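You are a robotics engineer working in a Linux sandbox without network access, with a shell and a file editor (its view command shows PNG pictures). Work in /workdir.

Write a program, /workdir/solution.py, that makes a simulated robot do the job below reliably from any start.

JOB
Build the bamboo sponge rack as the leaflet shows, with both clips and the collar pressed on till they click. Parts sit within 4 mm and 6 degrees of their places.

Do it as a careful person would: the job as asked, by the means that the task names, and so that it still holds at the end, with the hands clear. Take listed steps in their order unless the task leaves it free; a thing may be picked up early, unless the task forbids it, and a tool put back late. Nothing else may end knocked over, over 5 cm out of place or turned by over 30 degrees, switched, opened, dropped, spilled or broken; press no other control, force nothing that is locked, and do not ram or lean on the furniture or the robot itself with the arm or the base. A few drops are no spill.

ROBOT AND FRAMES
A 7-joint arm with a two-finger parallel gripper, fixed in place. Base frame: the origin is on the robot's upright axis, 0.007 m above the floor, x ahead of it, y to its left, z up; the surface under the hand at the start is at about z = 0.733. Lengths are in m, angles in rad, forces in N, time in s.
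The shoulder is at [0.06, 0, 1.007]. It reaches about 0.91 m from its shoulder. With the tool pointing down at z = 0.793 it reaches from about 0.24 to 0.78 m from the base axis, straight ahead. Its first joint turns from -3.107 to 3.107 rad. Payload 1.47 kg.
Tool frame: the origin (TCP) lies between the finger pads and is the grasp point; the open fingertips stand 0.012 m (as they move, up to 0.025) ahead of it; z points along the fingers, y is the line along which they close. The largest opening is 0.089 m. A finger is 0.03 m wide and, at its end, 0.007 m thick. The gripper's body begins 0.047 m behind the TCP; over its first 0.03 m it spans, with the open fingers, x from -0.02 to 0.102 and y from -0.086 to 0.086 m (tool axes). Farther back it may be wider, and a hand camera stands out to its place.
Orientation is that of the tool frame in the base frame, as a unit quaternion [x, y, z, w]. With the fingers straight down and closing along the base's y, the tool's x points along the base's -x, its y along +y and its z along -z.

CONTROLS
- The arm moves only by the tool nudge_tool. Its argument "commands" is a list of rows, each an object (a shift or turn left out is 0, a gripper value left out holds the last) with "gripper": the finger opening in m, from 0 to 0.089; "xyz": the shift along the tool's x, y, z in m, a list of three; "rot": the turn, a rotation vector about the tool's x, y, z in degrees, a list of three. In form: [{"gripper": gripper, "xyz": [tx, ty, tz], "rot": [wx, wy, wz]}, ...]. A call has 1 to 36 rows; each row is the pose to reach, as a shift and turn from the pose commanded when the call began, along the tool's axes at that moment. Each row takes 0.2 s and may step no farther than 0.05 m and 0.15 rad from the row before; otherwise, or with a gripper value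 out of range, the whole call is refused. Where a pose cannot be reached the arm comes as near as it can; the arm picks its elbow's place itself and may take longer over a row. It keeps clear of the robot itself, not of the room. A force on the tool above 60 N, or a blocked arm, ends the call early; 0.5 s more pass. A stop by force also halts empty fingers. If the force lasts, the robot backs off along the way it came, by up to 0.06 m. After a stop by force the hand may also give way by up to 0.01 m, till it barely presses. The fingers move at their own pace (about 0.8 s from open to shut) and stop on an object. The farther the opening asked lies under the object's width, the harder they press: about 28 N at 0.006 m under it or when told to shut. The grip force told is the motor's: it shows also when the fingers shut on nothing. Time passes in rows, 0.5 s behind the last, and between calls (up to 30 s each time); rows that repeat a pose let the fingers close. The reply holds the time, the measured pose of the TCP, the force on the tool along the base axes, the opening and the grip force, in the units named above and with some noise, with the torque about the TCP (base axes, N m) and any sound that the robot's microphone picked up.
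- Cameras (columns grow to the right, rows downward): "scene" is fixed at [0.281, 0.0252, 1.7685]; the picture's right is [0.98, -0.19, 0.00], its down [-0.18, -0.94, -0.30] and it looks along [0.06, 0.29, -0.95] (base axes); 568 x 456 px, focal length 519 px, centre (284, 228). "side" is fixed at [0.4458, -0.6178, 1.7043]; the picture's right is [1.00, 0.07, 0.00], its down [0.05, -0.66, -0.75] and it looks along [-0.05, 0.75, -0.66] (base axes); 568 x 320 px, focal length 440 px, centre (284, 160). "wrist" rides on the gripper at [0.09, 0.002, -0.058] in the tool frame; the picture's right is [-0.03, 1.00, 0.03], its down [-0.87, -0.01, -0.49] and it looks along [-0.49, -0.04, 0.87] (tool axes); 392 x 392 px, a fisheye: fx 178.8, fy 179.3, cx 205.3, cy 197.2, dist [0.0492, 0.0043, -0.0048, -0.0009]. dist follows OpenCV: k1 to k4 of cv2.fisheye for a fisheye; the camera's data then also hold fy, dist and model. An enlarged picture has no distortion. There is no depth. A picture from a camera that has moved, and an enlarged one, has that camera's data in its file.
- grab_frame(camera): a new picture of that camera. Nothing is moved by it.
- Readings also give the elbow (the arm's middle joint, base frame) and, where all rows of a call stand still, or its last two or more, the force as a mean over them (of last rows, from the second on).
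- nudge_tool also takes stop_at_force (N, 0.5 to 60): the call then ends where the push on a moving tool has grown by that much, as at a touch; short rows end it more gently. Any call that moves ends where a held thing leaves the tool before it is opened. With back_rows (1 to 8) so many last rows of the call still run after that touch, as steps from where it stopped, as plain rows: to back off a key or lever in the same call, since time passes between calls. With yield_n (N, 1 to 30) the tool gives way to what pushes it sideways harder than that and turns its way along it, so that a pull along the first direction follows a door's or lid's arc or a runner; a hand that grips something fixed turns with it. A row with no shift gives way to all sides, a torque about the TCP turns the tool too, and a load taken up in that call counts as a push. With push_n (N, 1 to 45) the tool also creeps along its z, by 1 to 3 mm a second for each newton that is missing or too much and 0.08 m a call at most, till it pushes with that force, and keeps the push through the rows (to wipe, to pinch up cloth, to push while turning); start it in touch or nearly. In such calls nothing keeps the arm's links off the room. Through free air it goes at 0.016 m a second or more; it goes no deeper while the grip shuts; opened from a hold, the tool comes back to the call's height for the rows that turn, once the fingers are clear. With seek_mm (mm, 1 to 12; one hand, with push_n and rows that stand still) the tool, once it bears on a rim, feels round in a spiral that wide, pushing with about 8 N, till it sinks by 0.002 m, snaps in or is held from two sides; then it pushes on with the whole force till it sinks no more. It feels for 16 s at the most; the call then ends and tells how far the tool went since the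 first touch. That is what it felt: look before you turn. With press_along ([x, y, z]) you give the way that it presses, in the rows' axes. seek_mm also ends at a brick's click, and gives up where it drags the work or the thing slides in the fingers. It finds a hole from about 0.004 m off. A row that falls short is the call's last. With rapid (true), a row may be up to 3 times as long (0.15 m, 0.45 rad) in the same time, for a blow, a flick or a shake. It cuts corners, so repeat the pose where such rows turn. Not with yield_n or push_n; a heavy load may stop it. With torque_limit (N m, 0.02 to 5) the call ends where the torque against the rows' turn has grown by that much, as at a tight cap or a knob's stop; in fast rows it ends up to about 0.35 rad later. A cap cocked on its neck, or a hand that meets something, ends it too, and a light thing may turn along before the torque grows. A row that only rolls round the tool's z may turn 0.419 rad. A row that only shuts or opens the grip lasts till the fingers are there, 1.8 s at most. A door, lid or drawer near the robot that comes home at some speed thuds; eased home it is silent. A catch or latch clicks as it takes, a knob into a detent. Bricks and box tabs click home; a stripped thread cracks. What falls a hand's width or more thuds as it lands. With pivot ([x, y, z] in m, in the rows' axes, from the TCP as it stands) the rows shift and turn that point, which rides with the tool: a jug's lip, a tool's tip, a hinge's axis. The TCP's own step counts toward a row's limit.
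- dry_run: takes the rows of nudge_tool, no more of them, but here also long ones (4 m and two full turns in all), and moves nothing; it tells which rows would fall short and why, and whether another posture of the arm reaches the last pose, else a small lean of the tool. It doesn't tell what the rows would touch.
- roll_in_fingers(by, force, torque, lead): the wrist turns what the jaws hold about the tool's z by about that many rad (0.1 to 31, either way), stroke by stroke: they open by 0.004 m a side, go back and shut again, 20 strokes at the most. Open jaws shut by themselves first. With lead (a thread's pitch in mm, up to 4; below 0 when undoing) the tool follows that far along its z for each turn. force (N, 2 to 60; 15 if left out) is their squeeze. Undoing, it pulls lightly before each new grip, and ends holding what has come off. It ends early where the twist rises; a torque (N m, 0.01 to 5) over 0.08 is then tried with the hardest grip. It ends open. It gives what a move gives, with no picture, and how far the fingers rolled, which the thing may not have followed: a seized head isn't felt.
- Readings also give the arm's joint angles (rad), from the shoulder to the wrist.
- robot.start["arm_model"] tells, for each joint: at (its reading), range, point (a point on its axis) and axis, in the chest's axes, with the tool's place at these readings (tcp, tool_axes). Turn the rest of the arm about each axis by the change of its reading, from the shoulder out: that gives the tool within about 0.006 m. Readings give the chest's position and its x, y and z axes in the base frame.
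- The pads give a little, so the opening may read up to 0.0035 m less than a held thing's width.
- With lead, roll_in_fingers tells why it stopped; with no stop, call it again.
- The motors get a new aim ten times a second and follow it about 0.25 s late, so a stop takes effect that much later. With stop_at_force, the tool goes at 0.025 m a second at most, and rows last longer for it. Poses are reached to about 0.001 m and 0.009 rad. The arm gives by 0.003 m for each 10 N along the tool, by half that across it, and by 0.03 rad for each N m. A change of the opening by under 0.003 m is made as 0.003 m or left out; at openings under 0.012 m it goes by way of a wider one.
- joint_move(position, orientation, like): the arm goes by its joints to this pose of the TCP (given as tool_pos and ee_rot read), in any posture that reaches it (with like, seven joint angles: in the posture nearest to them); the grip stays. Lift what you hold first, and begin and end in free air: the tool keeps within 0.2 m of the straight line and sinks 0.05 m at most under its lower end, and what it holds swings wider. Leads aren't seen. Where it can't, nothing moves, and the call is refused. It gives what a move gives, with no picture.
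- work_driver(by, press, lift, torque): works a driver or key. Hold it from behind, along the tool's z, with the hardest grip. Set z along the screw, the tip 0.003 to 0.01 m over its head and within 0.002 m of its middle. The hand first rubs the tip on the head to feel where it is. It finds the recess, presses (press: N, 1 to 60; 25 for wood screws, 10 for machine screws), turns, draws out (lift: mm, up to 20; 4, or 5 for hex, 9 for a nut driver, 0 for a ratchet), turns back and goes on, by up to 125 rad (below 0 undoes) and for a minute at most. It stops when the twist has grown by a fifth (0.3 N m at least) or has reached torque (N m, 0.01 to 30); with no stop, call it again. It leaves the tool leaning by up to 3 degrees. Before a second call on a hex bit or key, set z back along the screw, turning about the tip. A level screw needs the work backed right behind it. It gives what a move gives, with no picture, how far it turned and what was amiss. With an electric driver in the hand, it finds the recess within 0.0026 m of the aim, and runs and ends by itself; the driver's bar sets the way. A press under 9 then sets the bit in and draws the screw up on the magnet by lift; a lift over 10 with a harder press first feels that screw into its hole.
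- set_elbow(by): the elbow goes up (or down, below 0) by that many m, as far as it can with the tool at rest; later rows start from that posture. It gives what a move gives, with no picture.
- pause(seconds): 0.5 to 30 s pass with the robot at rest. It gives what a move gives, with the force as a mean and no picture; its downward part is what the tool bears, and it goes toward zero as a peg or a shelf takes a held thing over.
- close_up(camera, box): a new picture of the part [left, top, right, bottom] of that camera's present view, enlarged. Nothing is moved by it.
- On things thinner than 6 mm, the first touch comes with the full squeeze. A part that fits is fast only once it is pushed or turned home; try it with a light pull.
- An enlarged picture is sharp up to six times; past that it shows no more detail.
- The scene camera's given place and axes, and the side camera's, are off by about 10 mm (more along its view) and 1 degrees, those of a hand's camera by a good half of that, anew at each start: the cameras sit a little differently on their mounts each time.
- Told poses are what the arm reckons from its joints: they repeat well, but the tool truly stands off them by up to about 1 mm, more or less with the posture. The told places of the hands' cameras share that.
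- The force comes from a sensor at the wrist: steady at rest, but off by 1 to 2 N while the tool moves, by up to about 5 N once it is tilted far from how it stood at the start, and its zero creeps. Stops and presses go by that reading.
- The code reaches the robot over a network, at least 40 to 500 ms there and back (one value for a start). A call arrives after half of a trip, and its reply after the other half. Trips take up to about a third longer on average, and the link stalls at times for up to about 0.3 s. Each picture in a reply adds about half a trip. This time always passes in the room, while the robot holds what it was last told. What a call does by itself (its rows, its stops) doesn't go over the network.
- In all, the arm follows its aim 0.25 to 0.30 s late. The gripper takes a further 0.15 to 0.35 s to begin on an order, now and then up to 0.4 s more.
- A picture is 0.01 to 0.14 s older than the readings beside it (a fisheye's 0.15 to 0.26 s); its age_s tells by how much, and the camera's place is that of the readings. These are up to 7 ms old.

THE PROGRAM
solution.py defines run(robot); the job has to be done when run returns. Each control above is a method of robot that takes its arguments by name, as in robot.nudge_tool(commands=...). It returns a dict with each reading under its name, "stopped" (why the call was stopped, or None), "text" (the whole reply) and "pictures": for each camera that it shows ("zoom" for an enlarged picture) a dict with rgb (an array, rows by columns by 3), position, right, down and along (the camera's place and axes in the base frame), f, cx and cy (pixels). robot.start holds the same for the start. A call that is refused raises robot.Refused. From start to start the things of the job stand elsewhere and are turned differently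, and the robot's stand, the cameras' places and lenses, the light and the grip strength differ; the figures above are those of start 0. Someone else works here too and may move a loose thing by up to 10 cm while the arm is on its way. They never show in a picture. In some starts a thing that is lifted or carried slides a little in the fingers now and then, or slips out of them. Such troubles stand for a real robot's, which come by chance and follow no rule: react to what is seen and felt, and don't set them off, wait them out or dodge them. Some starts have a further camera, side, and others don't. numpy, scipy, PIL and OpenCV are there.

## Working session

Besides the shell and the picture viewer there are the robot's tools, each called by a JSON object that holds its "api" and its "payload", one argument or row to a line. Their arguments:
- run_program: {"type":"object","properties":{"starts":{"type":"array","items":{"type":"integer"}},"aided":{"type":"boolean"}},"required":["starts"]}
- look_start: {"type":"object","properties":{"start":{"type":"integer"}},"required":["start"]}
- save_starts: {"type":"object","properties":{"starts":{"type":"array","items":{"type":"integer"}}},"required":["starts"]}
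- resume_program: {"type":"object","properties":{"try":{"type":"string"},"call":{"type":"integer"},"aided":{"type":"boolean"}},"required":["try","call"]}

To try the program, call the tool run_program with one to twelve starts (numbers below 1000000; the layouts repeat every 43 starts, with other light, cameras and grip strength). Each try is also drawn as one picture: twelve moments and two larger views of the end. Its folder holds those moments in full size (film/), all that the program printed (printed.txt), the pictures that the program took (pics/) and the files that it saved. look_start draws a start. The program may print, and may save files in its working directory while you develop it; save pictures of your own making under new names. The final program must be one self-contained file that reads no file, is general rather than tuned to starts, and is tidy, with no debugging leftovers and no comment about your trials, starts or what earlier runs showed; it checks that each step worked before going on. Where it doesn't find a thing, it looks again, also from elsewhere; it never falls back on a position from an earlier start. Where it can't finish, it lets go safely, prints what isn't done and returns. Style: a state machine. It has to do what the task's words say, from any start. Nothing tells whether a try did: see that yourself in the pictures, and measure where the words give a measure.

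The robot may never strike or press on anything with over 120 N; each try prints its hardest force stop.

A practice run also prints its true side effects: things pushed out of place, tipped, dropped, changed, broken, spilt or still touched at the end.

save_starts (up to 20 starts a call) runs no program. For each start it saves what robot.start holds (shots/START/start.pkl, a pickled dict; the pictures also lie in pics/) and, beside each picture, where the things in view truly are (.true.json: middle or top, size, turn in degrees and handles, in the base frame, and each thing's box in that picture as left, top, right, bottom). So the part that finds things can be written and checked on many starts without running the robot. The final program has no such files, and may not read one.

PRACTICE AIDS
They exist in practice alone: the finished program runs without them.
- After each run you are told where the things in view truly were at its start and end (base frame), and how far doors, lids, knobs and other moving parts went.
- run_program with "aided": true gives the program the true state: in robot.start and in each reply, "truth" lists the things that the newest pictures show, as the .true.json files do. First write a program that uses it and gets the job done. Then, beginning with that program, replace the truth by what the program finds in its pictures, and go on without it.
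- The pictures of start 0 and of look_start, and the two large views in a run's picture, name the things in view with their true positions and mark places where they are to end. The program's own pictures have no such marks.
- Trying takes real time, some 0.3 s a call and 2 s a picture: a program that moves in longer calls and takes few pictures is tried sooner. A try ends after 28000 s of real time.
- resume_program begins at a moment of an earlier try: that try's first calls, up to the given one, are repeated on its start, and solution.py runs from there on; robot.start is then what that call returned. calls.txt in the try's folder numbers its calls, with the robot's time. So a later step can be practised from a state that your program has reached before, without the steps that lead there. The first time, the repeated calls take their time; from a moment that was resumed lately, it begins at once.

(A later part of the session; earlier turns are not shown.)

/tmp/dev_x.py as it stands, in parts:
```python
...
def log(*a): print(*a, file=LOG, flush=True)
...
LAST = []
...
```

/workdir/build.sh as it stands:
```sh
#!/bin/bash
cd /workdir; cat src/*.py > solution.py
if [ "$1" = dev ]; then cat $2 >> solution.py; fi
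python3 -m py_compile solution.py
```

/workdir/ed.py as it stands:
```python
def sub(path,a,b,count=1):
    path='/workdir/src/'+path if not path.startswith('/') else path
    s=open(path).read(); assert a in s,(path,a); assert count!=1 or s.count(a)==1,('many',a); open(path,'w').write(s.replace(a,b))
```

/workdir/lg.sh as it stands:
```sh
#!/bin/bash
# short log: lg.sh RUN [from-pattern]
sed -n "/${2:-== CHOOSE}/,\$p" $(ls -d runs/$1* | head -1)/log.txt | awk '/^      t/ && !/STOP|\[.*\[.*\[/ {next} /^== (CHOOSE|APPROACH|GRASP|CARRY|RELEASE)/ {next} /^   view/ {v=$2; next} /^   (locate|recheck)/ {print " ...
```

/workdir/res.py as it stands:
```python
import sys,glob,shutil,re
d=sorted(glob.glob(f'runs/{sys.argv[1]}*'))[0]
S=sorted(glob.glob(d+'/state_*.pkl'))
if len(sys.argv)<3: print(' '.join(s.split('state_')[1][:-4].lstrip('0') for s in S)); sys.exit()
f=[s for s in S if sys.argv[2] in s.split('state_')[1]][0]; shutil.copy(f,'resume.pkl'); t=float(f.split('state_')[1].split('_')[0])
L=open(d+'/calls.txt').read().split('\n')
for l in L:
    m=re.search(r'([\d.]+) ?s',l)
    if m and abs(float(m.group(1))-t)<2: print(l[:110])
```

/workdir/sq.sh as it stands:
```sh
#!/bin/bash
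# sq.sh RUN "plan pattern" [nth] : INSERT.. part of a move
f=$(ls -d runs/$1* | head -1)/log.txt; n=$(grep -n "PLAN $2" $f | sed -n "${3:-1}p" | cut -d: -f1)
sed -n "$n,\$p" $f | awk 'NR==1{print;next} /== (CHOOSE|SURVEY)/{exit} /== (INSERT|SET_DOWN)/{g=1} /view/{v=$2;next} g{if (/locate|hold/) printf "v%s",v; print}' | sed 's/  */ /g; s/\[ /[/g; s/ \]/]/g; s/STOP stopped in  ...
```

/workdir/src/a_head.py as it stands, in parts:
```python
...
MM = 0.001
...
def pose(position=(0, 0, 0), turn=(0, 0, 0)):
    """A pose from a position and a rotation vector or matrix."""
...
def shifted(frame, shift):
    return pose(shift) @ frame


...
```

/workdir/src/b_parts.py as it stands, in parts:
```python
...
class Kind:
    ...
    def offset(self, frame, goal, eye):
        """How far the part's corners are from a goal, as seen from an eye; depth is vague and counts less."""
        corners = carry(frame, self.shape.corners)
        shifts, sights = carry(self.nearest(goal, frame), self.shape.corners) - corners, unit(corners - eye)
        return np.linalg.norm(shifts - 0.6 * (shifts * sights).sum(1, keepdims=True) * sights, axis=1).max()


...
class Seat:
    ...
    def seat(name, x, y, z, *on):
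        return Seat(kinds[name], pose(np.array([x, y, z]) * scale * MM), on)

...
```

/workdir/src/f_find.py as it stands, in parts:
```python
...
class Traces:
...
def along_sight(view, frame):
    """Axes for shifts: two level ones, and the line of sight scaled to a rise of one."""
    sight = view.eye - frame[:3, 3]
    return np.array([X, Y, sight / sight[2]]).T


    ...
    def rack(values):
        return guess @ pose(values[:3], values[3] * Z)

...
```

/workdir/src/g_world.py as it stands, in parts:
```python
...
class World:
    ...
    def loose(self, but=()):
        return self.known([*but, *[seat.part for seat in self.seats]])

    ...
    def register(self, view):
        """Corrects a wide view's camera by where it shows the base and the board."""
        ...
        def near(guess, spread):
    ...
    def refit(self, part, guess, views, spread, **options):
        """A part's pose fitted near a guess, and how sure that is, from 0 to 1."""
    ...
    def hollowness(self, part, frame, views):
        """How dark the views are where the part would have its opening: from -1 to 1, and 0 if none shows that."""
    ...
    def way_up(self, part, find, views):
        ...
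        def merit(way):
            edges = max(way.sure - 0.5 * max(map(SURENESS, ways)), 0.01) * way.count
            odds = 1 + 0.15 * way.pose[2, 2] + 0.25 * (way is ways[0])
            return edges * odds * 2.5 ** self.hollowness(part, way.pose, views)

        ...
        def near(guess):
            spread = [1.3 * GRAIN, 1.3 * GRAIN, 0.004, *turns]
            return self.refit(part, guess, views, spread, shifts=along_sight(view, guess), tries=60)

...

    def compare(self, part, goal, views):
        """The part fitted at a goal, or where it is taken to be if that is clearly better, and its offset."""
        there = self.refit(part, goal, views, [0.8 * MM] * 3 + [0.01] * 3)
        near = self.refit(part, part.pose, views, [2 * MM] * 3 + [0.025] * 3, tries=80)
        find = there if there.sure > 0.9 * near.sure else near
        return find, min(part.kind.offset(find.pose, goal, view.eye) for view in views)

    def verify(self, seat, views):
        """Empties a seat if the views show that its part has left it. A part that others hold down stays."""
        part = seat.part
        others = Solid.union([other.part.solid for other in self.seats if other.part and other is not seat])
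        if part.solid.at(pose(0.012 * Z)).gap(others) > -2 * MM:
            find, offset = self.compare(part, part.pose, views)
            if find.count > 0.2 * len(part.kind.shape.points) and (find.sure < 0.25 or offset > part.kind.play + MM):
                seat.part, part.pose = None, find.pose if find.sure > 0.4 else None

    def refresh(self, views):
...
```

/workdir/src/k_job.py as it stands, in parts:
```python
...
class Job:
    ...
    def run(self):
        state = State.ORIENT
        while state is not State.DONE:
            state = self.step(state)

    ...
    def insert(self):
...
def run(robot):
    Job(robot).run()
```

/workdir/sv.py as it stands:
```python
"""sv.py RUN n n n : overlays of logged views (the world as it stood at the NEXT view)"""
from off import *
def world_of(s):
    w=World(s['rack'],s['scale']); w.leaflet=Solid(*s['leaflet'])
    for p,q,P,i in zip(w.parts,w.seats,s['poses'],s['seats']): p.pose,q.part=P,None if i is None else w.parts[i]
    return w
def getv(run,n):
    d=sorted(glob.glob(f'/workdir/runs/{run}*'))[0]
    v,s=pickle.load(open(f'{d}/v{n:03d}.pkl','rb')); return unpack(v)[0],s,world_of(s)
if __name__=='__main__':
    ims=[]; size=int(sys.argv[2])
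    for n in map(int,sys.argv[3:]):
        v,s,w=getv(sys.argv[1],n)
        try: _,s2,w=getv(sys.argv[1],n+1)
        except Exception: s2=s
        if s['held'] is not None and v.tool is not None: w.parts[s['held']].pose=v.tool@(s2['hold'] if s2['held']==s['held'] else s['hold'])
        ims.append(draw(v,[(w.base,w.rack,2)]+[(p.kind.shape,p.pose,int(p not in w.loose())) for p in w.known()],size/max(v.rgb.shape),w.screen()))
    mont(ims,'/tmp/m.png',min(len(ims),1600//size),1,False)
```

View /tmp/m.png

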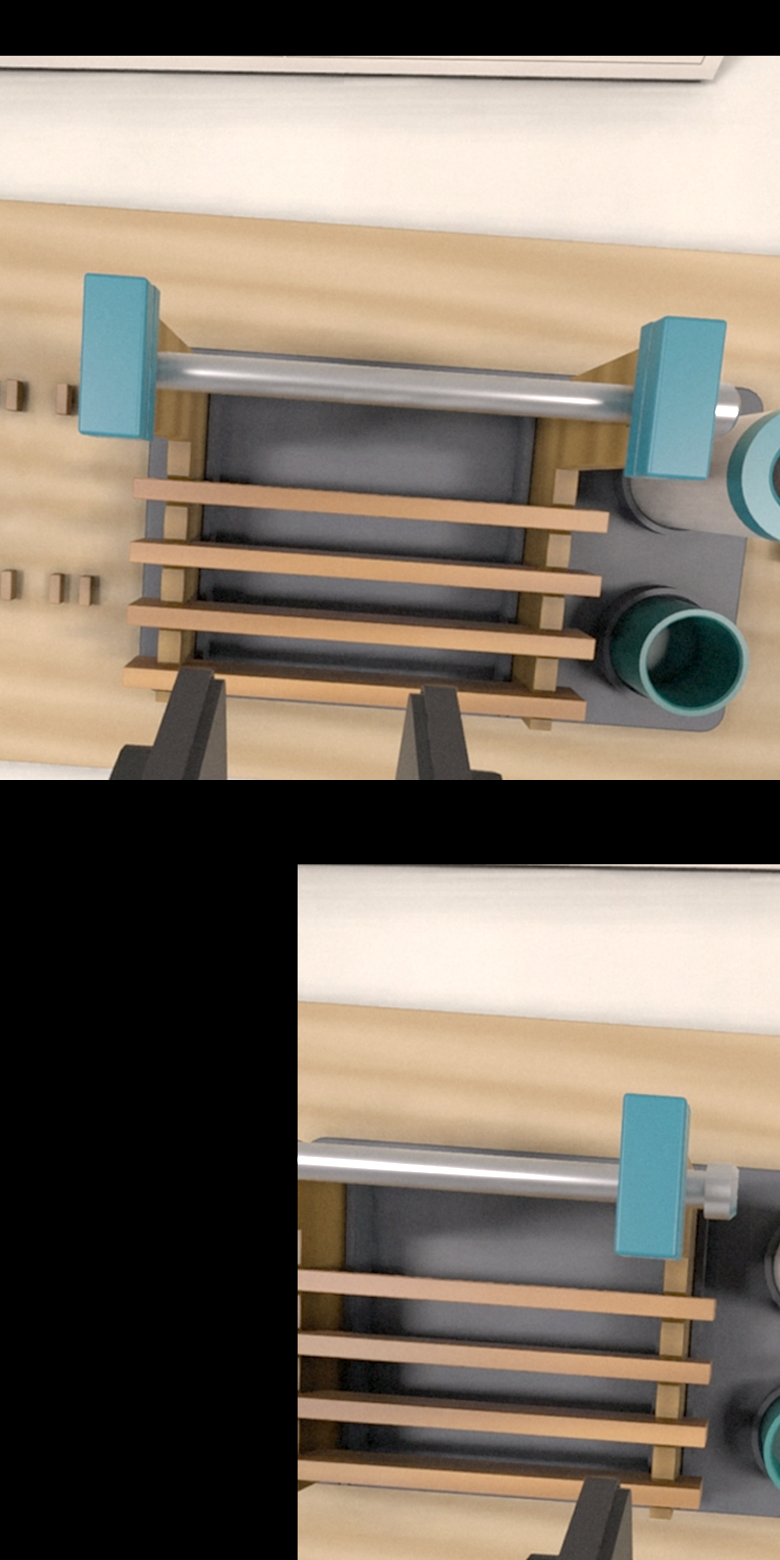

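```bash
cd /workdir
./lg.sh 025_start9 CHOOSE 140 | grep "PLAN slat\|TROUBLE\|verify slat.*offset [2-9]\|sits F\|left the" | tail -22 | sed 's/ n [0-9]*//; s/ w 8 open ..//'; n=$(grep -c "PLAN slat seat 5" runs/025_start9/log.txt); ./sq.sh 025_start9 "slat seat 5" $n | tail -16
```

```text
 PLAN slat seat 2 cost 0.3 from [-219.4 9.1 10.3] to [-39.5 16.7 54.6] lean [0.2 0.1] tcp [-0. 0. 24.3]
 t 290.3 at [-216.1 2.8 55.4] F [-0.9 -4.6 -8.] w 0.0 STOP the held thing left the tool ['stopped: the held thing left the tool; the command
 TROUBLE
 PLAN slat seat 2 cost 0.3 from [-258.2 8.9 9.7] to [-39.5 16.7 54.6] lean [0.2 0.] tcp [-0. 0. 24.3]
 PLAN slat seat 3 cost 1.6 from [-297. 8.8 10.3] to [-39.5 -9.3 54.6] lean [0.1 0.1] tcp [0. 0. 24.3]
 verify slat sure 0.78/0.79 offset 3.1 off [0.1 0.5 1.5][-0.3 1.3 -0.1]
 sits False
 TROUBLE
 PLAN slat seat None cost 5.2 from [-38.8 -9.1 52.9] to [-138.9 -111.1 10.2] lean [3.4 3.3] tcp [-19.7 -0. 26.8]
 PLAN slat seat 3 cost 2.6 from [-138.5 -110.9 10.6] to [-39.5 -9.3 54.6] lean [0.1 0.4] tcp [0.1 0. 24.3]
 PLAN slat seat 4 cost 4.4 from [-180.4 9. 10.4] to [-39.5 -35.2 54.6] lean [0. 0.2] tcp [-0.1 0. 26.8]
 PLAN slat seat None cost 12.3 from [-201.3 7.6 7.8] to [-250.1 -111.1 95.3] w 20 open 26 lean [48.8 44.7] tcp [96.9 27.9 0.]
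 PLAN slat seat 5 cost 14.8 from [-249.7 -110.4 95.3] to [-39.5 -61.1 54.6] lean [30. 59.9] tcp [108.8 0. 15.]
 TROUBLE
 TROUBLE
 verify slat sure 0.69/0.74 offset 2.2 off [0.1 -0.3 -2.5][-1.1 1.6 -0.1]
 PLAN slat seat 5 cost 2.3 from [-256.6 -121.4 13.9] to [-39.5 -61.1 54.6] lean [15.2 11.5] tcp [-3.6 -0. 25.6]
 t 1165.2 at [104.9 39.3 135.3] F [0.4 1. 2.1] w 29.6 STOP stopped in row 4: the held thing left the tool ['heard: snap']
 verify slat sure 0.65/0.67 offset 3.3 off [-1.1 0.2 6.][-0.2 -0.3 0.2]
 [-43. -60. 91.] F [0.8 0.2 -0.2] w 8.4 
 [-42.8 -60.1 88.8] F [0.6 -0.5 2.6] w 8.4 
 [-42.8 -60.2 88.6] F [-0.6 -1.6 8.3] w 8.4 
 [-42.6 -60.4 88.6] F [1. 1.3 2.3] w 8.4 
v118 hold [0.84] change [-0. 0. 0.2][0.1 0.1 0.1]
v118 locate 0.66 off [0.6 0.8 0.3][-0.4 0.1 0.3] part-seat [-0.8 -0. 7.8][0. 0.3 -0.1]
 verify slat 0.84/0.84 offset 1.8 off [0.7 0.6 1.3][-0.4 0.5 0.]
 sits True
== RELEASE
 [-42.8 -60.2 87.5] F [0.9 0.5 0.] w 14.8 
 [-42.4 -60.8 142.5] F [0.8 0.5 -0.3] w 14.8 
== CHECK
v119 locate 0.59 off [0.7 0.7 0.3][-0.2 -0.1 0.2] part-seat [-0.2 -0.1 7.7][-0. 0.5 0.]
 verify slat 0.79/0.80 offset 1.0 off [0.7 -0. 0.4][0.3 0.5 0.]
 sits True
 verify slat 0.82/0.84 offset 1.3 off [1. 0.7 0.3][-0.1 0.3 0.2]
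```

```bash
cd /workdir && n=$(grep -n "PLAN slat seat 5 cost 2.3" runs/025_start9/log.txt | cut -d: -f1); sed -n "$((n-75)),$((n+16))p" runs/025_start9/log.txt | grep "view\|recheck slat\|follow slat sure 0.[4-9]\|STOP\|==\|hold " | sed 's/  */ /g; s/ real.*//' | cut -c1-130; cat > /tmp/t.py <<'E'
import sys; sys.path.insert(0,'/workdir')
from sv import *
np.set_printoptions(precision=1,suppress=True,legacy='1.25')
v,s,w=getv('025_start9',115); p=w.parts[s['plan'][1]]
for ns in ([114],[109,110,111,112],[119]):
    V=[getv('025_start9',n)[0] for n in ns]; P=p.pose if ns!=[119] else shifted(w.rack@w.seats[5].place,7.4*MM*Z)
    print(ns,[(round(f.sure,2),f.count) for f in [w.refit(p,P@pose(turn=t),V,[MM]*3+[.02]*3) for t in (0*X,np.pi*X)]])
E
python3 /tmp/t.py; python3 sv.py 025_start9 520 114 119
```

```text
 follow slat sure 0.40 n 336 at [-29.2 86. 9.8] up [-0. 0. 1.]
 follow slat sure 0.49 n 188 at [-332.5 6.8 2.8] up [-0. -0.2 1. ]
 follow slat sure 0.54 n 464 at [-256.6 -121.4 13.9] up [0.1 0. 1. ]
 follow slat sure 0.50 n 222 at [-349.4 5.4 4.2] up [-0. -1. -0.]
 follow slat sure 0.49 n 214 at [-332.6 7.1 2.9] up [-0. -0.2 1. ]
 follow slat sure 0.54 n 464 at [-256.6 -121.4 13.9] up [0.1 0. 1. ]
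 follow slat sure 0.46 n 310 at [-334. 52.6 2.9] up [ 0. -0.1 1. ]
 follow slat sure 0.44 n 205 at [-332.1 -38.3 3. ] up [-0. -0.2 1. ]
 follow slat sure 0.51 n 247 at [-333.4 -23.5 3. ] up [-0. -0.1 1. ]
 follow slat sure 0.54 n 464 at [-256.6 -121.4 13.9] up [0.1 0. 1. ]
 follow slat sure 0.42 n 323 at [-333.6 32.3 3.6] up [-0. -0.4 0.9]
 follow slat sure 0.44 n 95 at [351.8 39.7 -8. ] up [ 0. 1. -0.]
 follow slat sure 0.54 n 464 at [-256.6 -121.4 13.9] up [0.1 0. 1. ]
 follow slat sure 0.54 n 464 at [-256.6 -121.4 13.9] up [0.1 0. 1. ]
 follow slat sure 0.54 n 464 at [-256.6 -121.4 13.9] up [0.1 0. 1. ]
 follow slat sure 0.55 n 251 at [-332.9 10.5 2.9] up [-0. -0.2 1. ]
== CHOOSE
== APPROACH
 view 111 scene (456, 568)
 view 112 scene (456, 568)
 view 113 wrist (392, 392)
 view 114 wrist (784, 357)
 recheck slat sure 0.73 n 149 moved [ 0.6 -0.3 -2.4][0. 0.4 0.1]
== GRASP
[114] [(0.72, 149), (0.76, 177)]
[109, 110, 111, 112] [(0.44, 133), (0.42, 149)]
[119] [(0.81, 149), (0.73, 176)]
```

View /tmp/m.png

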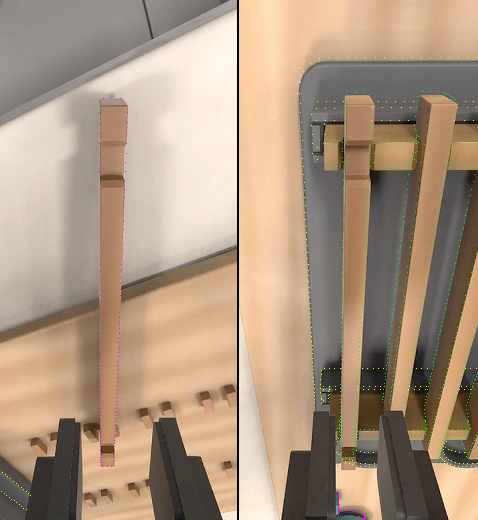

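```bash
cd /workdir && cat > /tmp/wy.py <<'E'
import sys; sys.path.insert(0,'/workdir')
from sv import *
import re,glob,collections
from multiprocessing import Pool
def one(run):
    r=run[5:]; L=open(run+'/log.txt').read(); out=[]
    def ratio(w,p,V,tag,n):
        if not p.kind.twins or p.pose is None: return
        f=w.refit(p,p.pose,V,[1.2*MM]*3+[.015]*3,shifts=along_sight(V[0],p.pose))
        if f.sure<.5: return
        ways=[w.refit(p,f.pose@pose(turn=t),V,[MM]*3+[.02]*3) for t in (0*X,*p.kind.twins)]; top=max(x.sure for x in ways)
        m=[max(x.sure-.5*top,.01)*x.count*2.5**w.hollowness(p,x.pose,V) for x in ways]
        out.append(((p.kind.name,tag,'up' if p.pose[2,2]>.7 else 'other'),round(max(m[1:])/m[0],2),f'{r[1:3]}.{r[9:]}.{n}'))
    for blk in L.split('== ')[1:]:
        ns=re.findall(r'view (\d+) wrist',blk)
        if blk.startswith('APPROACH') and ns:
            v,s,w=getv(r,int(ns[-1])); ratio(w,w.parts[s['plan'][1]],[v],'hover',ns[-1])
        if blk.startswith('SURVEY') and ns and len(out)<60:
            n=int(ns[0])
            try: w=getv(r,int(ns[-1])+1)[2]
            except Exception: continue
            V=[getv(r,k)[0] for k in [n-1]+list(map(int,ns[:3]))]
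            for v in V: w.register(v)
            for p in w.loose(): ratio(w,p,V,'survey',n)
    return out
with Pool(2) as P: R=sum(P.map(one,sorted(glob.glob('runs/02[235]*'))),[])
D=collections.defaultdict(list)
for k,x,n in R: D[k].append((x,n))
for k in sorted(D): a=sorted(D[k]); print(k,len(a),'median',a[len(a)//2][0],'top',' '.join(f'{x}({n})' for x,n in a[-6:]))
E
timeout 570 python3 /tmp/wy.py
```

```text
('brush collar', 'hover', 'up') 23 median 0.03 top 0.03(25.5.126) 0.03(25.53.112) 0.03(25.7.120) 0.03(25.8.110) 0.03(25.8.130) 0.03(25.9.167)
('brush collar', 'survey', 'up') 66 median 0.03 top 0.04(23.2.112) 0.04(23.2.144) 0.07(25.9.50) 0.09(25.9.11) 0.12(25.9.108) 0.13(25.9.71)
('brush holder', 'hover', 'other') 2 median 4.92 top 0.78(23.17.181) 4.92(23.17.177)
('brush holder', 'hover', 'up') 15 median 0.32 top 0.32(25.8.103) 0.32(25.9.160) 0.33(23.16.156) 0.33(23.2.193) 0.34(22.3.120) 0.47(25.15.118)
('brush holder', 'survey', 'other') 2 median 3.14 top 2.93(23.17.97) 3.14(23.17.110)
('brush holder', 'survey', 'up') 57 median 0.31 top 0.35(22.3.117) 0.35(23.11.95) 0.35(25.9.71) 0.36(25.53.11) 0.36(25.9.108) 0.36(25.9.11)
('rail clip', 'hover', 'other') 8 median 1.4 top 1.36(23.11.346) 1.4(23.11.237) 1.4(23.11.273) 1.4(23.11.309) 1.43(23.11.165) 1.68(23.11.67)
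('rail clip', 'hover', 'up') 68 median 0.73 top 0.81(25.15.102) 0.82(25.7.173) 0.83(23.16.133) 0.83(23.19.26) 0.83(25.8.75) 0.96(23.2.166)
('rail clip', 'survey', 'other') 5 median 1.21 top 0.89(23.11.20) 0.98(23.11.61) 1.21(23.11.95) 1.22(23.11.82) 1.8(23.11.44)
('rail clip', 'survey', 'up') 135 median 0.56 top 0.88(22.6.146) 0.9(22.6.137) 0.9(23.11.11) 0.9(25.9.50) 1.12(23.19.20) 1.12(25.9.108)
('scourer holder', 'hover', 'other') 3 median 4.32 top 0.87(23.16.148) 4.32(23.16.143) 4.41(23.17.162)
('scourer holder', 'hover', 'up') 13 median 0.3 top 0.31(25.4.107) 0.31(25.53.98) 0.31(25.7.106) 0.33(25.14.94) 0.33(25.8.96) 0.34(25.9.153)
('scourer holder', 'survey', 'other') 7 median 3.29 top 3.11(23.17.110) 3.27(23.17.49) 3.29(23.17.97) 3.35(23.16.88) 3.59(23.19.20) 3.62(23.19.46)
('scourer holder', 'survey', 'up') 51 median 0.29 top 0.31(23.17.11) 0.31(25.15.51) 0.31(25.4.42) 0.33(23.17.20) 0.36(25.14.11) 0.4(23.13.20)
('slat', 'hover', 'other') 27 median 0.53 top 0.61(22.16.49) 0.61(22.6.63) 0.62(23.16.71) 0.63(23.16.99) 0.65(25.59.41) 2.26(23.16.16)
('slat', 'hover', 'up') 67 median 0.42 top 0.49(25.59.58) 0.51(22.16.77) 0.52(25.9.81) 0.68(25.12.61) 0.71(22.16.94) 1.3(25.9.114)
('slat', 'survey', 'other') 16 median 0.5 top 0.54(22.16.10) 0.55(25.59.11) 0.59(25.59.11) 0.62(22.16.10) 0.77(23.16.88) 1.61(23.16.11)
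('slat', 'survey', 'up') 149 median 0.46 top 0.58(22.3.31) 0.59(23.17.49) 0.6(22.6.24) 0.6(25.9.50) 0.64(25.4.11) 1.3(25.9.108)
```

```bash
cd /workdir && python3 - <<'E'
from ed import sub
sub('g_world.py','1 + 0.15 * way.pose[2, 2] + 0.25 * (way is ways[0])','1 + 0.03 * way.pose[2, 2] + 0.08 * (way is ways[0])')
sub('g_world.py','''    def compare(self, part, goal, views):
        """The part fitted at a goal, or where it is taken to be if that is clearly better, and its offset."""''','''    def compare(self, part, goal, views, margin=1.1):
        """The part fitted at a goal, or where it is taken to be if that is better by a margin, and its offset."""''')
sub('g_world.py','there.sure > 0.9 * near.sure','margin * there.sure > near.sure')
sub('g_world.py','''            find, offset = self.compare(part, part.pose, views)
            if find.count > 0.2 * len(part.kind.shape.points) and (find.sure < 0.25 or offset > part.kind.play + MM):
                seat.part, part.pose = None, find.pose if find.sure > 0.4 else None
''','''            find, offset = self.compare(part, part.pose, views, 1.35)
            astray = offset > part.kind.play + MM and not part.clicked
            if find.count > 0.2 * len(part.kind.shape.points) and (find.sure < 0.25 or astray):
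                seat.part, part.pose = None, find.pose if find.sure > 0.4 else None

    def drift(self, seat, views):
        """Follows a seated part along the rack's length; tells how far it has gone from its place."""
        part, place, way = seat.part, self.rack @ seat.place, self.rack[:3, 0]
        find = self.refit(part, place, views, [4 * MM, MM, MM, 0.005, 0.005, 0.005], shifts=place[:3, :3], tries=120)
        drift = (find.pose - place)[:3, 3] @ way if find.sure > 0.3 else 0.0
        part.pose = shifted(place, drift * way)
        return drift
''')
E
./build.sh; cat > /tmp/t.py <<'E'
import sys; sys.path.insert(0,'/workdir')
from sv import *
import re
for r in '4 5 7 8 9 12 14 15 53'.split():
    r='025_start'+r; L=open(f'runs/{r}/log.txt').read().split('== INSPECT')[1].split('== ')[0]
    ns=list(map(int,re.findall(r'view (\d+) wrist',L))); w=getv(r,ns[0])[2]; V=[getv(r,n)[0] for n in ns]
    for v in V: w.register(v)
    print(r,*[[round(float(1e3*w.drift(w.seats[i],U)),1) for i in (7,8,6)] for U in ([V[0]],V[1:],V)])
E
sed -i "s|d=sorted(glob.glob(f'/workdir/runs/{run}\*'))\[0\]|d=sorted(glob.glob(f'/workdir/runs/{run}*'),key=len)[0]|" sv.py; python3 /tmp/t.py; python3 res.py 025_start7 875.4_INSPECT; python3 res.py 025_start8 | tr ' ' '\n' | grep "^4[2-5]"
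```

```text
025_start4 [1.6, 0.8, -1.1] [0.0, 0.5, -4.1] [1.6, 0.6, -4.1]
025_start5 [-0.3, -0.1, 0.4] [0.0, 0.2, 0.8] [-0.3, 0.1, 0.7]
025_start7 [-0.5, -5.8, 1.1] [0.0, -5.9, -6.6] [-0.5, -5.8, 1.6]
025_start8 [0.0, 0.6, 3.3] [0.0, 0.3, 2.9] [0.0, 0.5, 3.0]
025_start9 [-0.4, -0.1, 3.4] [0.0, -0.5, 1.5] [-0.4, -0.4, 3.4]
025_start12 [-0.2, 0.1, -0.1] [0.0, 0.1, -2.0] [-0.2, 0.1, -1.3]
025_start14 [-0.4, -2.6, -4.0] [0.0, -2.3, -1.5] [-0.4, -2.4, -4.1]
025_start15 [-0.3, 0.1, 0.0] [0.0, -0.6, -2.7] [-0.3, -0.5, -0.7]
025_start53 [1.4, 0.0, 2.8] [0.0, 0.1, -2.1] [1.4, 0.1, 2.3]
500 874.0 s nudge_tool
501 875.4 s nudge_tool
502 875.7 s close_up
503 877.2 s joint_move
447.6_INSERT
```

```bash
cd /workdir && ls && wc -l src/* && cat src/k_job.py
```

```text
DROPS
MAXTROUBLE
__pycache__
build.sh
cal16.pkl
cr.py
dev_collect.py
dev_log.py
ed.py
lg.sh
m1.py
m2.py
m3.py
m4.py
m5.py
meas.py
mont.py
off.py
pics
pl.py
rect.py
res.py
resume.pkl
rl.py
runs
shots
solution.py
sq.sh
src
start0
sv.py
t1.py
t10.py
t11.py
t12.py
t13.py
t14.py
t15.py
t16.py
t17.py
t18.py
t19.py
t2.py
t20.py
t21.py
t3.py
t4.py
t5.py
t6.py
t7.py
t8.py
t9.py
tab.py
tp.py
tq.py
tr.sh
xp.py
   251 src/a_head.py
   260 src/b_parts.py
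   166 src/c_fit.py
    67 src/d_kin.py
   222 src/e_arm.py
   198 src/f_find.py
   348 src/g_world.py
   103 src/h_move.py
   209 src/i_grasp.py
    57 src/j_gauge.py
   365 src/k_job.py
  2246 total
# ---------------------------------------------------------------------------------------- the job

class State(enum.Enum):
    """Each state is run by the method of Job that has its name, which returns the next state."""
    ORIENT = "find the base and calibrate the cameras on it"
    SURVEY = "find the loose parts"
    CHOOSE = "plan the next move"
    APPROACH = "go over the part and look at it"
    GRASP = "take the part and lift it"
    CARRY = "bring it over its goal"
    INSERT = "line it up with its seat and let it in"
    SET_DOWN = "stand it on a free spot"
    RELEASE = "let go and draw back"
    CHECK = "see that the part sits in its seat"
    PRESS = "press it till it clicks"
    INSPECT = "look over the finished rack"
    RECOVER = "get clear after a step that failed"
    GIVE_UP = "let go safely"
    FINISH = "take the hand away and report"
    DONE = "return"


MOST_MOVES, MOST_TROUBLES = 70, 25

# The offsets in millimetres at which a part is tried in its seat, one after the other.
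FEELERS = [(0, 0), (0, 0), (1.2, 1.2), (-1.2, -1.2), (1.2, -1.2), (-1.2, 1.2), (2.2, 0), (-2.2, 0)]

# A survey's rounds: the wrist camera's stations (x, y in the rack's millimetres) and its yaws there.
ROUNDS = [([(-310, 10), (0, 10), (290, 10)], (90, 60, 120, 0, 180, 30, 150)),
          ([(300, 0), (0, 0), (-300, 0)], (170, 140, 200, 10, 60)),
          ([(-420, 100), (-330, -140), (0, -120), (0, 120), (330, -140), (400, 100)], (10, 40, -20, 90, 170))]


class Job:
    """The state machine."""

    def __init__(self, robot):
        self.arm = Arm(robot)
        camera = camera_pose(self.arm.frames["scene"])
        self.middle = camera[:3, 3] + camera[:3, 2] * (ROUGH_BOARD - camera[2, 3]) / camera[2, 2]
        self.adopt(World(pose(self.middle), USUAL_SCALE))
        self.plan = self.origin = None          # the move at hand, and where its part was taken from
        self.early, self.seat_views = [], []    # parts to move before the rack hems them in; views of the seat
        self.oriented = self.stale = False      # stale: something may have moved since the last survey
        self.moves = self.troubles = self.tries = 0

    def adopt(self, world):
        self.world, self.mover, self.planner = world, Mover(self.arm, world), Planner(self.arm, world)

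    def run(self):
        state = State.ORIENT
        while state is not State.DONE:
            state = self.step(state)

    def step(self, state):
        try:
            return getattr(self, state.name.lower())()
        except (Trouble, self.arm.robot.Refused) as trouble:
            print(f"Could not {state.value}: {trouble}.")
            self.troubles += 1
            ending = {State.GIVE_UP: State.FINISH, State.FINISH: State.DONE}
            return ending.get(state, State.RECOVER if self.troubles < MOST_TROUBLES else State.GIVE_UP)

    # Looking

    def overview(self, camera, low, high, tiles):
        """Wide views of a part of the table, with their cameras corrected on the base and the board."""
        views = self.arm.look(camera, [self.world.spot(*corner) for corner in itertools.product(*zip(low, high))],
                              0.03, tiles)
        for view in views:
            self.world.register(view)
        return views

    def look_around(self, area, stations, yaws):
        """The scene camera's view of an area, and the wrist camera's from some stations."""
        self.mover.stand_aside()
        self.follow_board()
        views = self.overview("scene", area.low, area.high, tiles=2 if area is RACK_AREA else 3)
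        for station in np.array(stations):
            if self.mover.view(self.world.spot(*station), 0.36, yaws):
                views += self.overview("wrist", station - 200, station + 200, tiles=2)
        return views

    def hand_view(self, *poses):
        """A wrist view of the part at hand in some poses, and of what is around."""
        kind = self.plan.part.kind
        points = np.concatenate([carry(frame, kind.shape.corners) for frame in poses])
        views = self.arm.look("wrist", points, 0.03, tiles=2 if kind.shape.radius > 0.07 else 1)
        if not views:
            raise Trouble(f"the {kind.name} is out of the wrist camera's sight")
        return views

    def holding(self):
        return self.mover.held is not None and abs(self.arm.opening - self.plan.width + MM) < 4 * MM

    def see_hold(self, views):
        """Measures how the part sits in the fingers; they leave it free only to slide and swing between them."""
        part, tool = self.plan.part, views[0].tool
        if not self.holding():
            raise Trouble(f"the {part.kind.name} has left the fingers")
        finds = []
        for slide, swing in ((1.2 * MM, 0.02), (5 * MM, 0.1), (10 * MM, 0.3)):
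            finds.append(self.world.refit(part, tool @ self.mover.hold, views,
                                          [slide, 0.5 * MM, slide, 0.006, swing, 0.006], shifts=tool[:3, :3],
                                          turns=tool[:3, :3], pivot=tool[:3, 3], tries=int(20 * slide / MM)))
            if finds[-1].sure > 0.52:
                break
        best = max(finds[0]._replace(sure=1.1 * finds[0].sure), *finds, key=SURENESS)
        if best.sure < 0.25:
            raise Trouble(f"the {part.kind.name} is not to be made out in the fingers")
        part.pose = part.kind.nearest(best.pose, tool @ self.mover.hold)
        self.mover.hold = inverse(tool) @ part.pose

    def see_seat(self, views):
        """The pose that the part is to have in its seat, as these and the last few views show the rack."""
        part, seat = self.plan.part, self.plan.seat
        self.seat_views = self.seat_views[:1] + self.seat_views[1:][-1:] + [view.behind(part.solid) for view in views]
        found = self.world.locate(seat, self.seat_views, part)
        if found.sure < 0.25:
            raise Trouble(f"the seat of the {part.kind.name} is not to be made out")
        return part.kind.nearest(found.pose, part.pose)

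    def line_up(self):
        """The tool's pose that would put the held part in its seat, from one picture of the two."""
        views = self.hand_view(self.arm.aim @ self.mover.hold, self.plan.goal)
        self.see_hold(views)
        return self.see_seat(views) @ inverse(self.mover.hold)

    def sits(self, views):
        """Tells whether the views show the part in its seat, or ready to be pressed into it."""
        part = self.plan.part
        find, offset = self.world.compare(part, self.see_seat(views), views)
        part.pose = part.kind.nearest(find.pose, part.pose)
        return find.sure > 0.3 and offset < part.kind.play

    def follow_board(self):
        """Tells whether the board has been moved; what stands or is to stand on it has then gone along."""
        world = self.world
        views = self.arm.look("scene", carry(world.rack, world.board.corners), 0.02)
        motion = world.board_motion(views[0]) if views else None
        if motion is None:
            return False
        if self.mover.held:
            self.plan = self.plan._replace(goal=world.taken_along(self.plan.goal, motion))
            self.origin = None if self.origin is None else world.taken_along(self.origin, motion)
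        world.move_board(motion)
        self.stale = True
        return True

    def watch_tall_parts(self):
        """Notes if a part that stands in a carried one's way has been moved."""
        world = self.world
        tall = [part for part in world.loose(but=[self.plan.part]) if part.solid.corners()[:, 2].max() > world.level + 0.03]
        if tall:
            points = np.concatenate([part.solid.corners() for part in tall])
            views = self.arm.look("scene", points) + self.arm.look("wrist", points)
            for part in tall if views else ():
                world.recheck(part, views)
                self.stale |= part.pose is None

    # States

    def orient(self):
        arm = self.arm
        self.mover.stand_aside()
        view, found = sight_base(arm, self.middle)
        rise = (self.middle[2] - found[2, 3]) * along_sight(view, found)[:, 2]
        self.adopt(World(levelled(shifted(found, rise)), USUAL_SCALE))
        rack, scale, error, misfit = calibrate(gauge_base(arm, self.mover), gauge_fingers(arm))
        if misfit > 3:
            raise Trouble("the views of the base do not agree")
        self.adopt(World(rack, scale))
        self.mover.stand_aside()
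        arm.errors = {"wrist": error, "scene": scene_error(self.world, view, found)}
        behind = [self.world.spot(x, y, z) for x in (-340, 340) for y, z in ((150, 0), (460, 270))]
        self.world.find_leaflet(arm.look("scene", behind, 0, tiles=2))
        self.oriented = True
        return State.SURVEY

    def survey(self):
        world = self.world
        for effort, (stations, yaws) in enumerate(ROUNDS):
            area = WIDE_AREA if effort == 2 else WORK_AREA
            views = self.look_around(area, stations, yaws)
            if not effort:
                world.refresh(views)
            world.search(views, area)
            if len(world.known()) == len(world.parts):
                break
        self.early, self.stale = self.planner.hemmed_in(), False
        return State.CHOOSE

    def choose(self):
        seats = self.world.open_seats()
        self.plan, self.seat_views, self.tries = None, [], 0
        self.moves += 1
        if self.moves > MOST_MOVES:
            return State.GIVE_UP
        if not seats:
            return State.INSPECT
        if self.stale:
            return State.SURVEY
        while self.early and not self.plan:
            self.plan = self.planner.to_aside(self.early.pop())
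        self.plan = self.plan or self.planner.next_move(seats[0])
        if not self.plan:
            self.troubles += MOST_TROUBLES // 4
            raise Trouble(f"no {seats[0].kind.name} is to be had")
        return State.APPROACH

    def approach(self):
        plan, part = self.plan, self.plan.part
        expected = part.pose
        self.mover.travel(self.planner.hover(expected @ plan.grasp, part), opening=plan.opening)
        if self.follow_board():
            return State.CHOOSE
        self.watch_tall_parts()
        views = self.hand_view(expected)
        self.world.recheck(part, views)
        if part.pose is None:
            raise Trouble(f"the {part.kind.name} is no longer there")
        seated = plan.seat and distance(part.pose, plan.goal) < 0.01 and self.sits(views)
        self.arm.clicked = part.clicked = bool(seated) and part.clicked
        if seated:
            return State.CHECK
        self.origin = part.pose = part.kind.nearest(part.pose, expected)
        return State.GRASP if within(part.pose, expected, 4 * MM, 6) else State.CHOOSE

    def grasp(self):
        arm, plan, part = self.arm, self.plan, self.plan.part
        tool = part.pose @ plan.grasp
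        arm.move(shifted(self.planner.hover(tool, part), -0.01 * way_out(tool)))
        if not arm.glide(tool, 2 * CREEP, touch=6):
            arm.move(shifted(arm.aim, MM * Z))
            if distance(arm.aim, tool) > 4 * MM:
                raise Trouble(f"the fingers met something at the {part.kind.name}")
        arm.grip(plan.width - 0.01)
        self.mover.held, self.mover.hold = part, inverse(arm.aim) @ tool @ plan.hold
        if not self.holding():
            raise Trouble(f"the fingers missed the {part.kind.name}")
        if not arm.glide(shifted(arm.aim, 0.03 * Z), 3 * CREEP, touch=15):
            raise Trouble(f"the {part.kind.name} did not come up")
        return State.CARRY

    def carry(self):
        goal = shifted(self.plan.goal, (self.plan.part.kind.entry + 0.025) * Z)
        self.mover.travel(goal @ inverse(self.mover.hold))
        if self.follow_board():
            return State.CARRY
        return State.INSERT if self.plan.seat else State.SET_DOWN

    def insert(self):
        arm, part = self.arm, self.plan.part
        over = (part.kind.entry + 4 * MM) * Z
        goal = self.line_up()
        for _ in range(3):
            arm.glide(shifted(goal, over), 3 * CREEP, touch=6)
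            goal = self.line_up()
            if within(arm.tool, shifted(goal, over), 1.5 * MM, 1):
                break
        goal = shifted(goal, self.world.rack[:3, :2] @ FEELERS[self.tries] * MM)
        arm.move(shifted(goal, over - 2 * MM * Z), CREEP)
        arm.lower(shifted(goal, -2 * MM * Z))
        arm.press(goal[2, 3] + MM, SETTLE_FORCE)
        views = self.hand_view(arm.aim @ self.mover.hold)
        self.see_hold(views)
        if arm.clicked or self.sits(views):
            return State.RELEASE
        self.tries += 1
        arm.move(shifted(arm.aim, over), 3 * CREEP)
        if self.tries == len(FEELERS):
            raise Trouble(f"the {part.kind.name} does not go in")
        return State.INSERT

    def set_down(self):
        arm, part = self.arm, self.plan.part
        self.see_hold(self.hand_view(arm.aim @ self.mover.hold))
        goal = part.kind.nearest(self.plan.goal, part.pose) @ inverse(self.mover.hold)
        if arm.glide(shifted(goal, 0.006 * Z), 3 * CREEP, touch=5):
            arm.glide(shifted(goal, -0.02 * Z), CREEP / 2, touch=2.5)
        return State.RELEASE

    def release(self):
        arm, part = self.arm, self.plan.part
        part.pose = arm.tool @ self.mover.hold
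        if distance(arm.aim, arm.tool) > 1.5 * MM:
            arm.move(arm.tool)
        arm.grip(self.plan.width + PLAYS[-1])
        self.mover.held = None
        arm.glide(self.planner.hover(arm.aim, part), 0.006)
        return State.CHECK if self.plan.seat else State.CHOOSE

    def check(self):
        part = self.plan.part
        part.clicked = self.arm.clicked
        views = self.hand_view(part.pose)
        if not part.clicked and not self.sits(views):
            raise Trouble(f"the {part.kind.name} is not in its seat")
        if self.world.hollowness(part, part.pose, views) < -0.5:
            raise Trouble(f"the {part.kind.name} is upside down")
        for seat in self.world.seats:
            if seat.part and seat.kind is part.kind and distance(seat.place, self.plan.seat.place) < 0.04:
                self.world.verify(seat, views)
                self.stale |= seat.part is None
        if part.kind.clicks and not part.clicked and part.presses < 2:
            return State.PRESS
        self.world.fill(self.plan.seat, part)
        return State.CHOOSE

    def press(self):
        arm, part = self.arm, self.plan.part
        hover = arm.aim
        arm.grip(part.kind.press_opening * self.world.scale)
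        top = part.pose[:3, 3] + (part.kind.shape.corners[:, 2].max() + fingertip(arm.opening)) * Z
        tool = pose(top, turned(hover, turn_onto(hover[:3, 2], -Z))[:3, :3])
        arm.move(shifted(tool, 0.02 * Z))
        arm.lower(shifted(tool, -3 * MM * Z))
        arm.press(tool[2, 3] - part.kind.entry, PRESS_FORCE)
        part.presses += 1
        arm.glide(shifted(tool, 0.02 * Z), 0.01)
        arm.move(hover)
        return State.CHECK

    def inspect(self):
        self.world.refresh(self.look_around(RACK_AREA, [(-60, 0), (70, 0)], ROUNDS[0][1]))
        return State.SURVEY if self.world.open_seats() else State.FINISH

    def recover(self):
        """A part that is still held goes back to where it was taken from, or else straight down."""
        plan, self.stale = self.plan, True
        if plan:
            plan.part.failures += 1
        if self.holding() and self.origin is not None:
            self.follow_board()
            self.plan, self.origin = plan._replace(goal=self.origin, seat=None), None
            self.arm.glide(shifted(self.arm.aim, 0.02 * Z), 3 * CREEP, touch=15)
            return State.CARRY
        self.let_go()
        return State.SURVEY if self.oriented else State.ORIENT

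    def let_go(self):
        arm, part = self.arm, self.mover.held
        if part:
            self.mover.held = part.pose = None
            if arm.opening > max(self.plan.width - 0.007, 0.003):
                arm.glide(shifted(arm.aim, -0.3 * Z), 2 * CREEP, touch=4)
            arm.grip(max(self.plan.opening, arm.opening + PLAYS[-1]))
        arm.glide(shifted(arm.aim, 0.03 * way_out(arm.aim)), 3 * CREEP, touch=15)

    def give_up(self):
        self.let_go()
        return State.FINISH

    def finish(self):
        for seat in self.world.seats:
            if seat.part is None:
                print(f"Not done: a {seat.kind.name} is not in its place.")
            elif seat.kind.clicks and not seat.part.clicked:
                print(f"Not sure: a {seat.kind.name} is in its place, but was not heard to click.")
        self.mover.stand_aside()
        return State.DONE


def run(robot):
    Job(robot).run()
```

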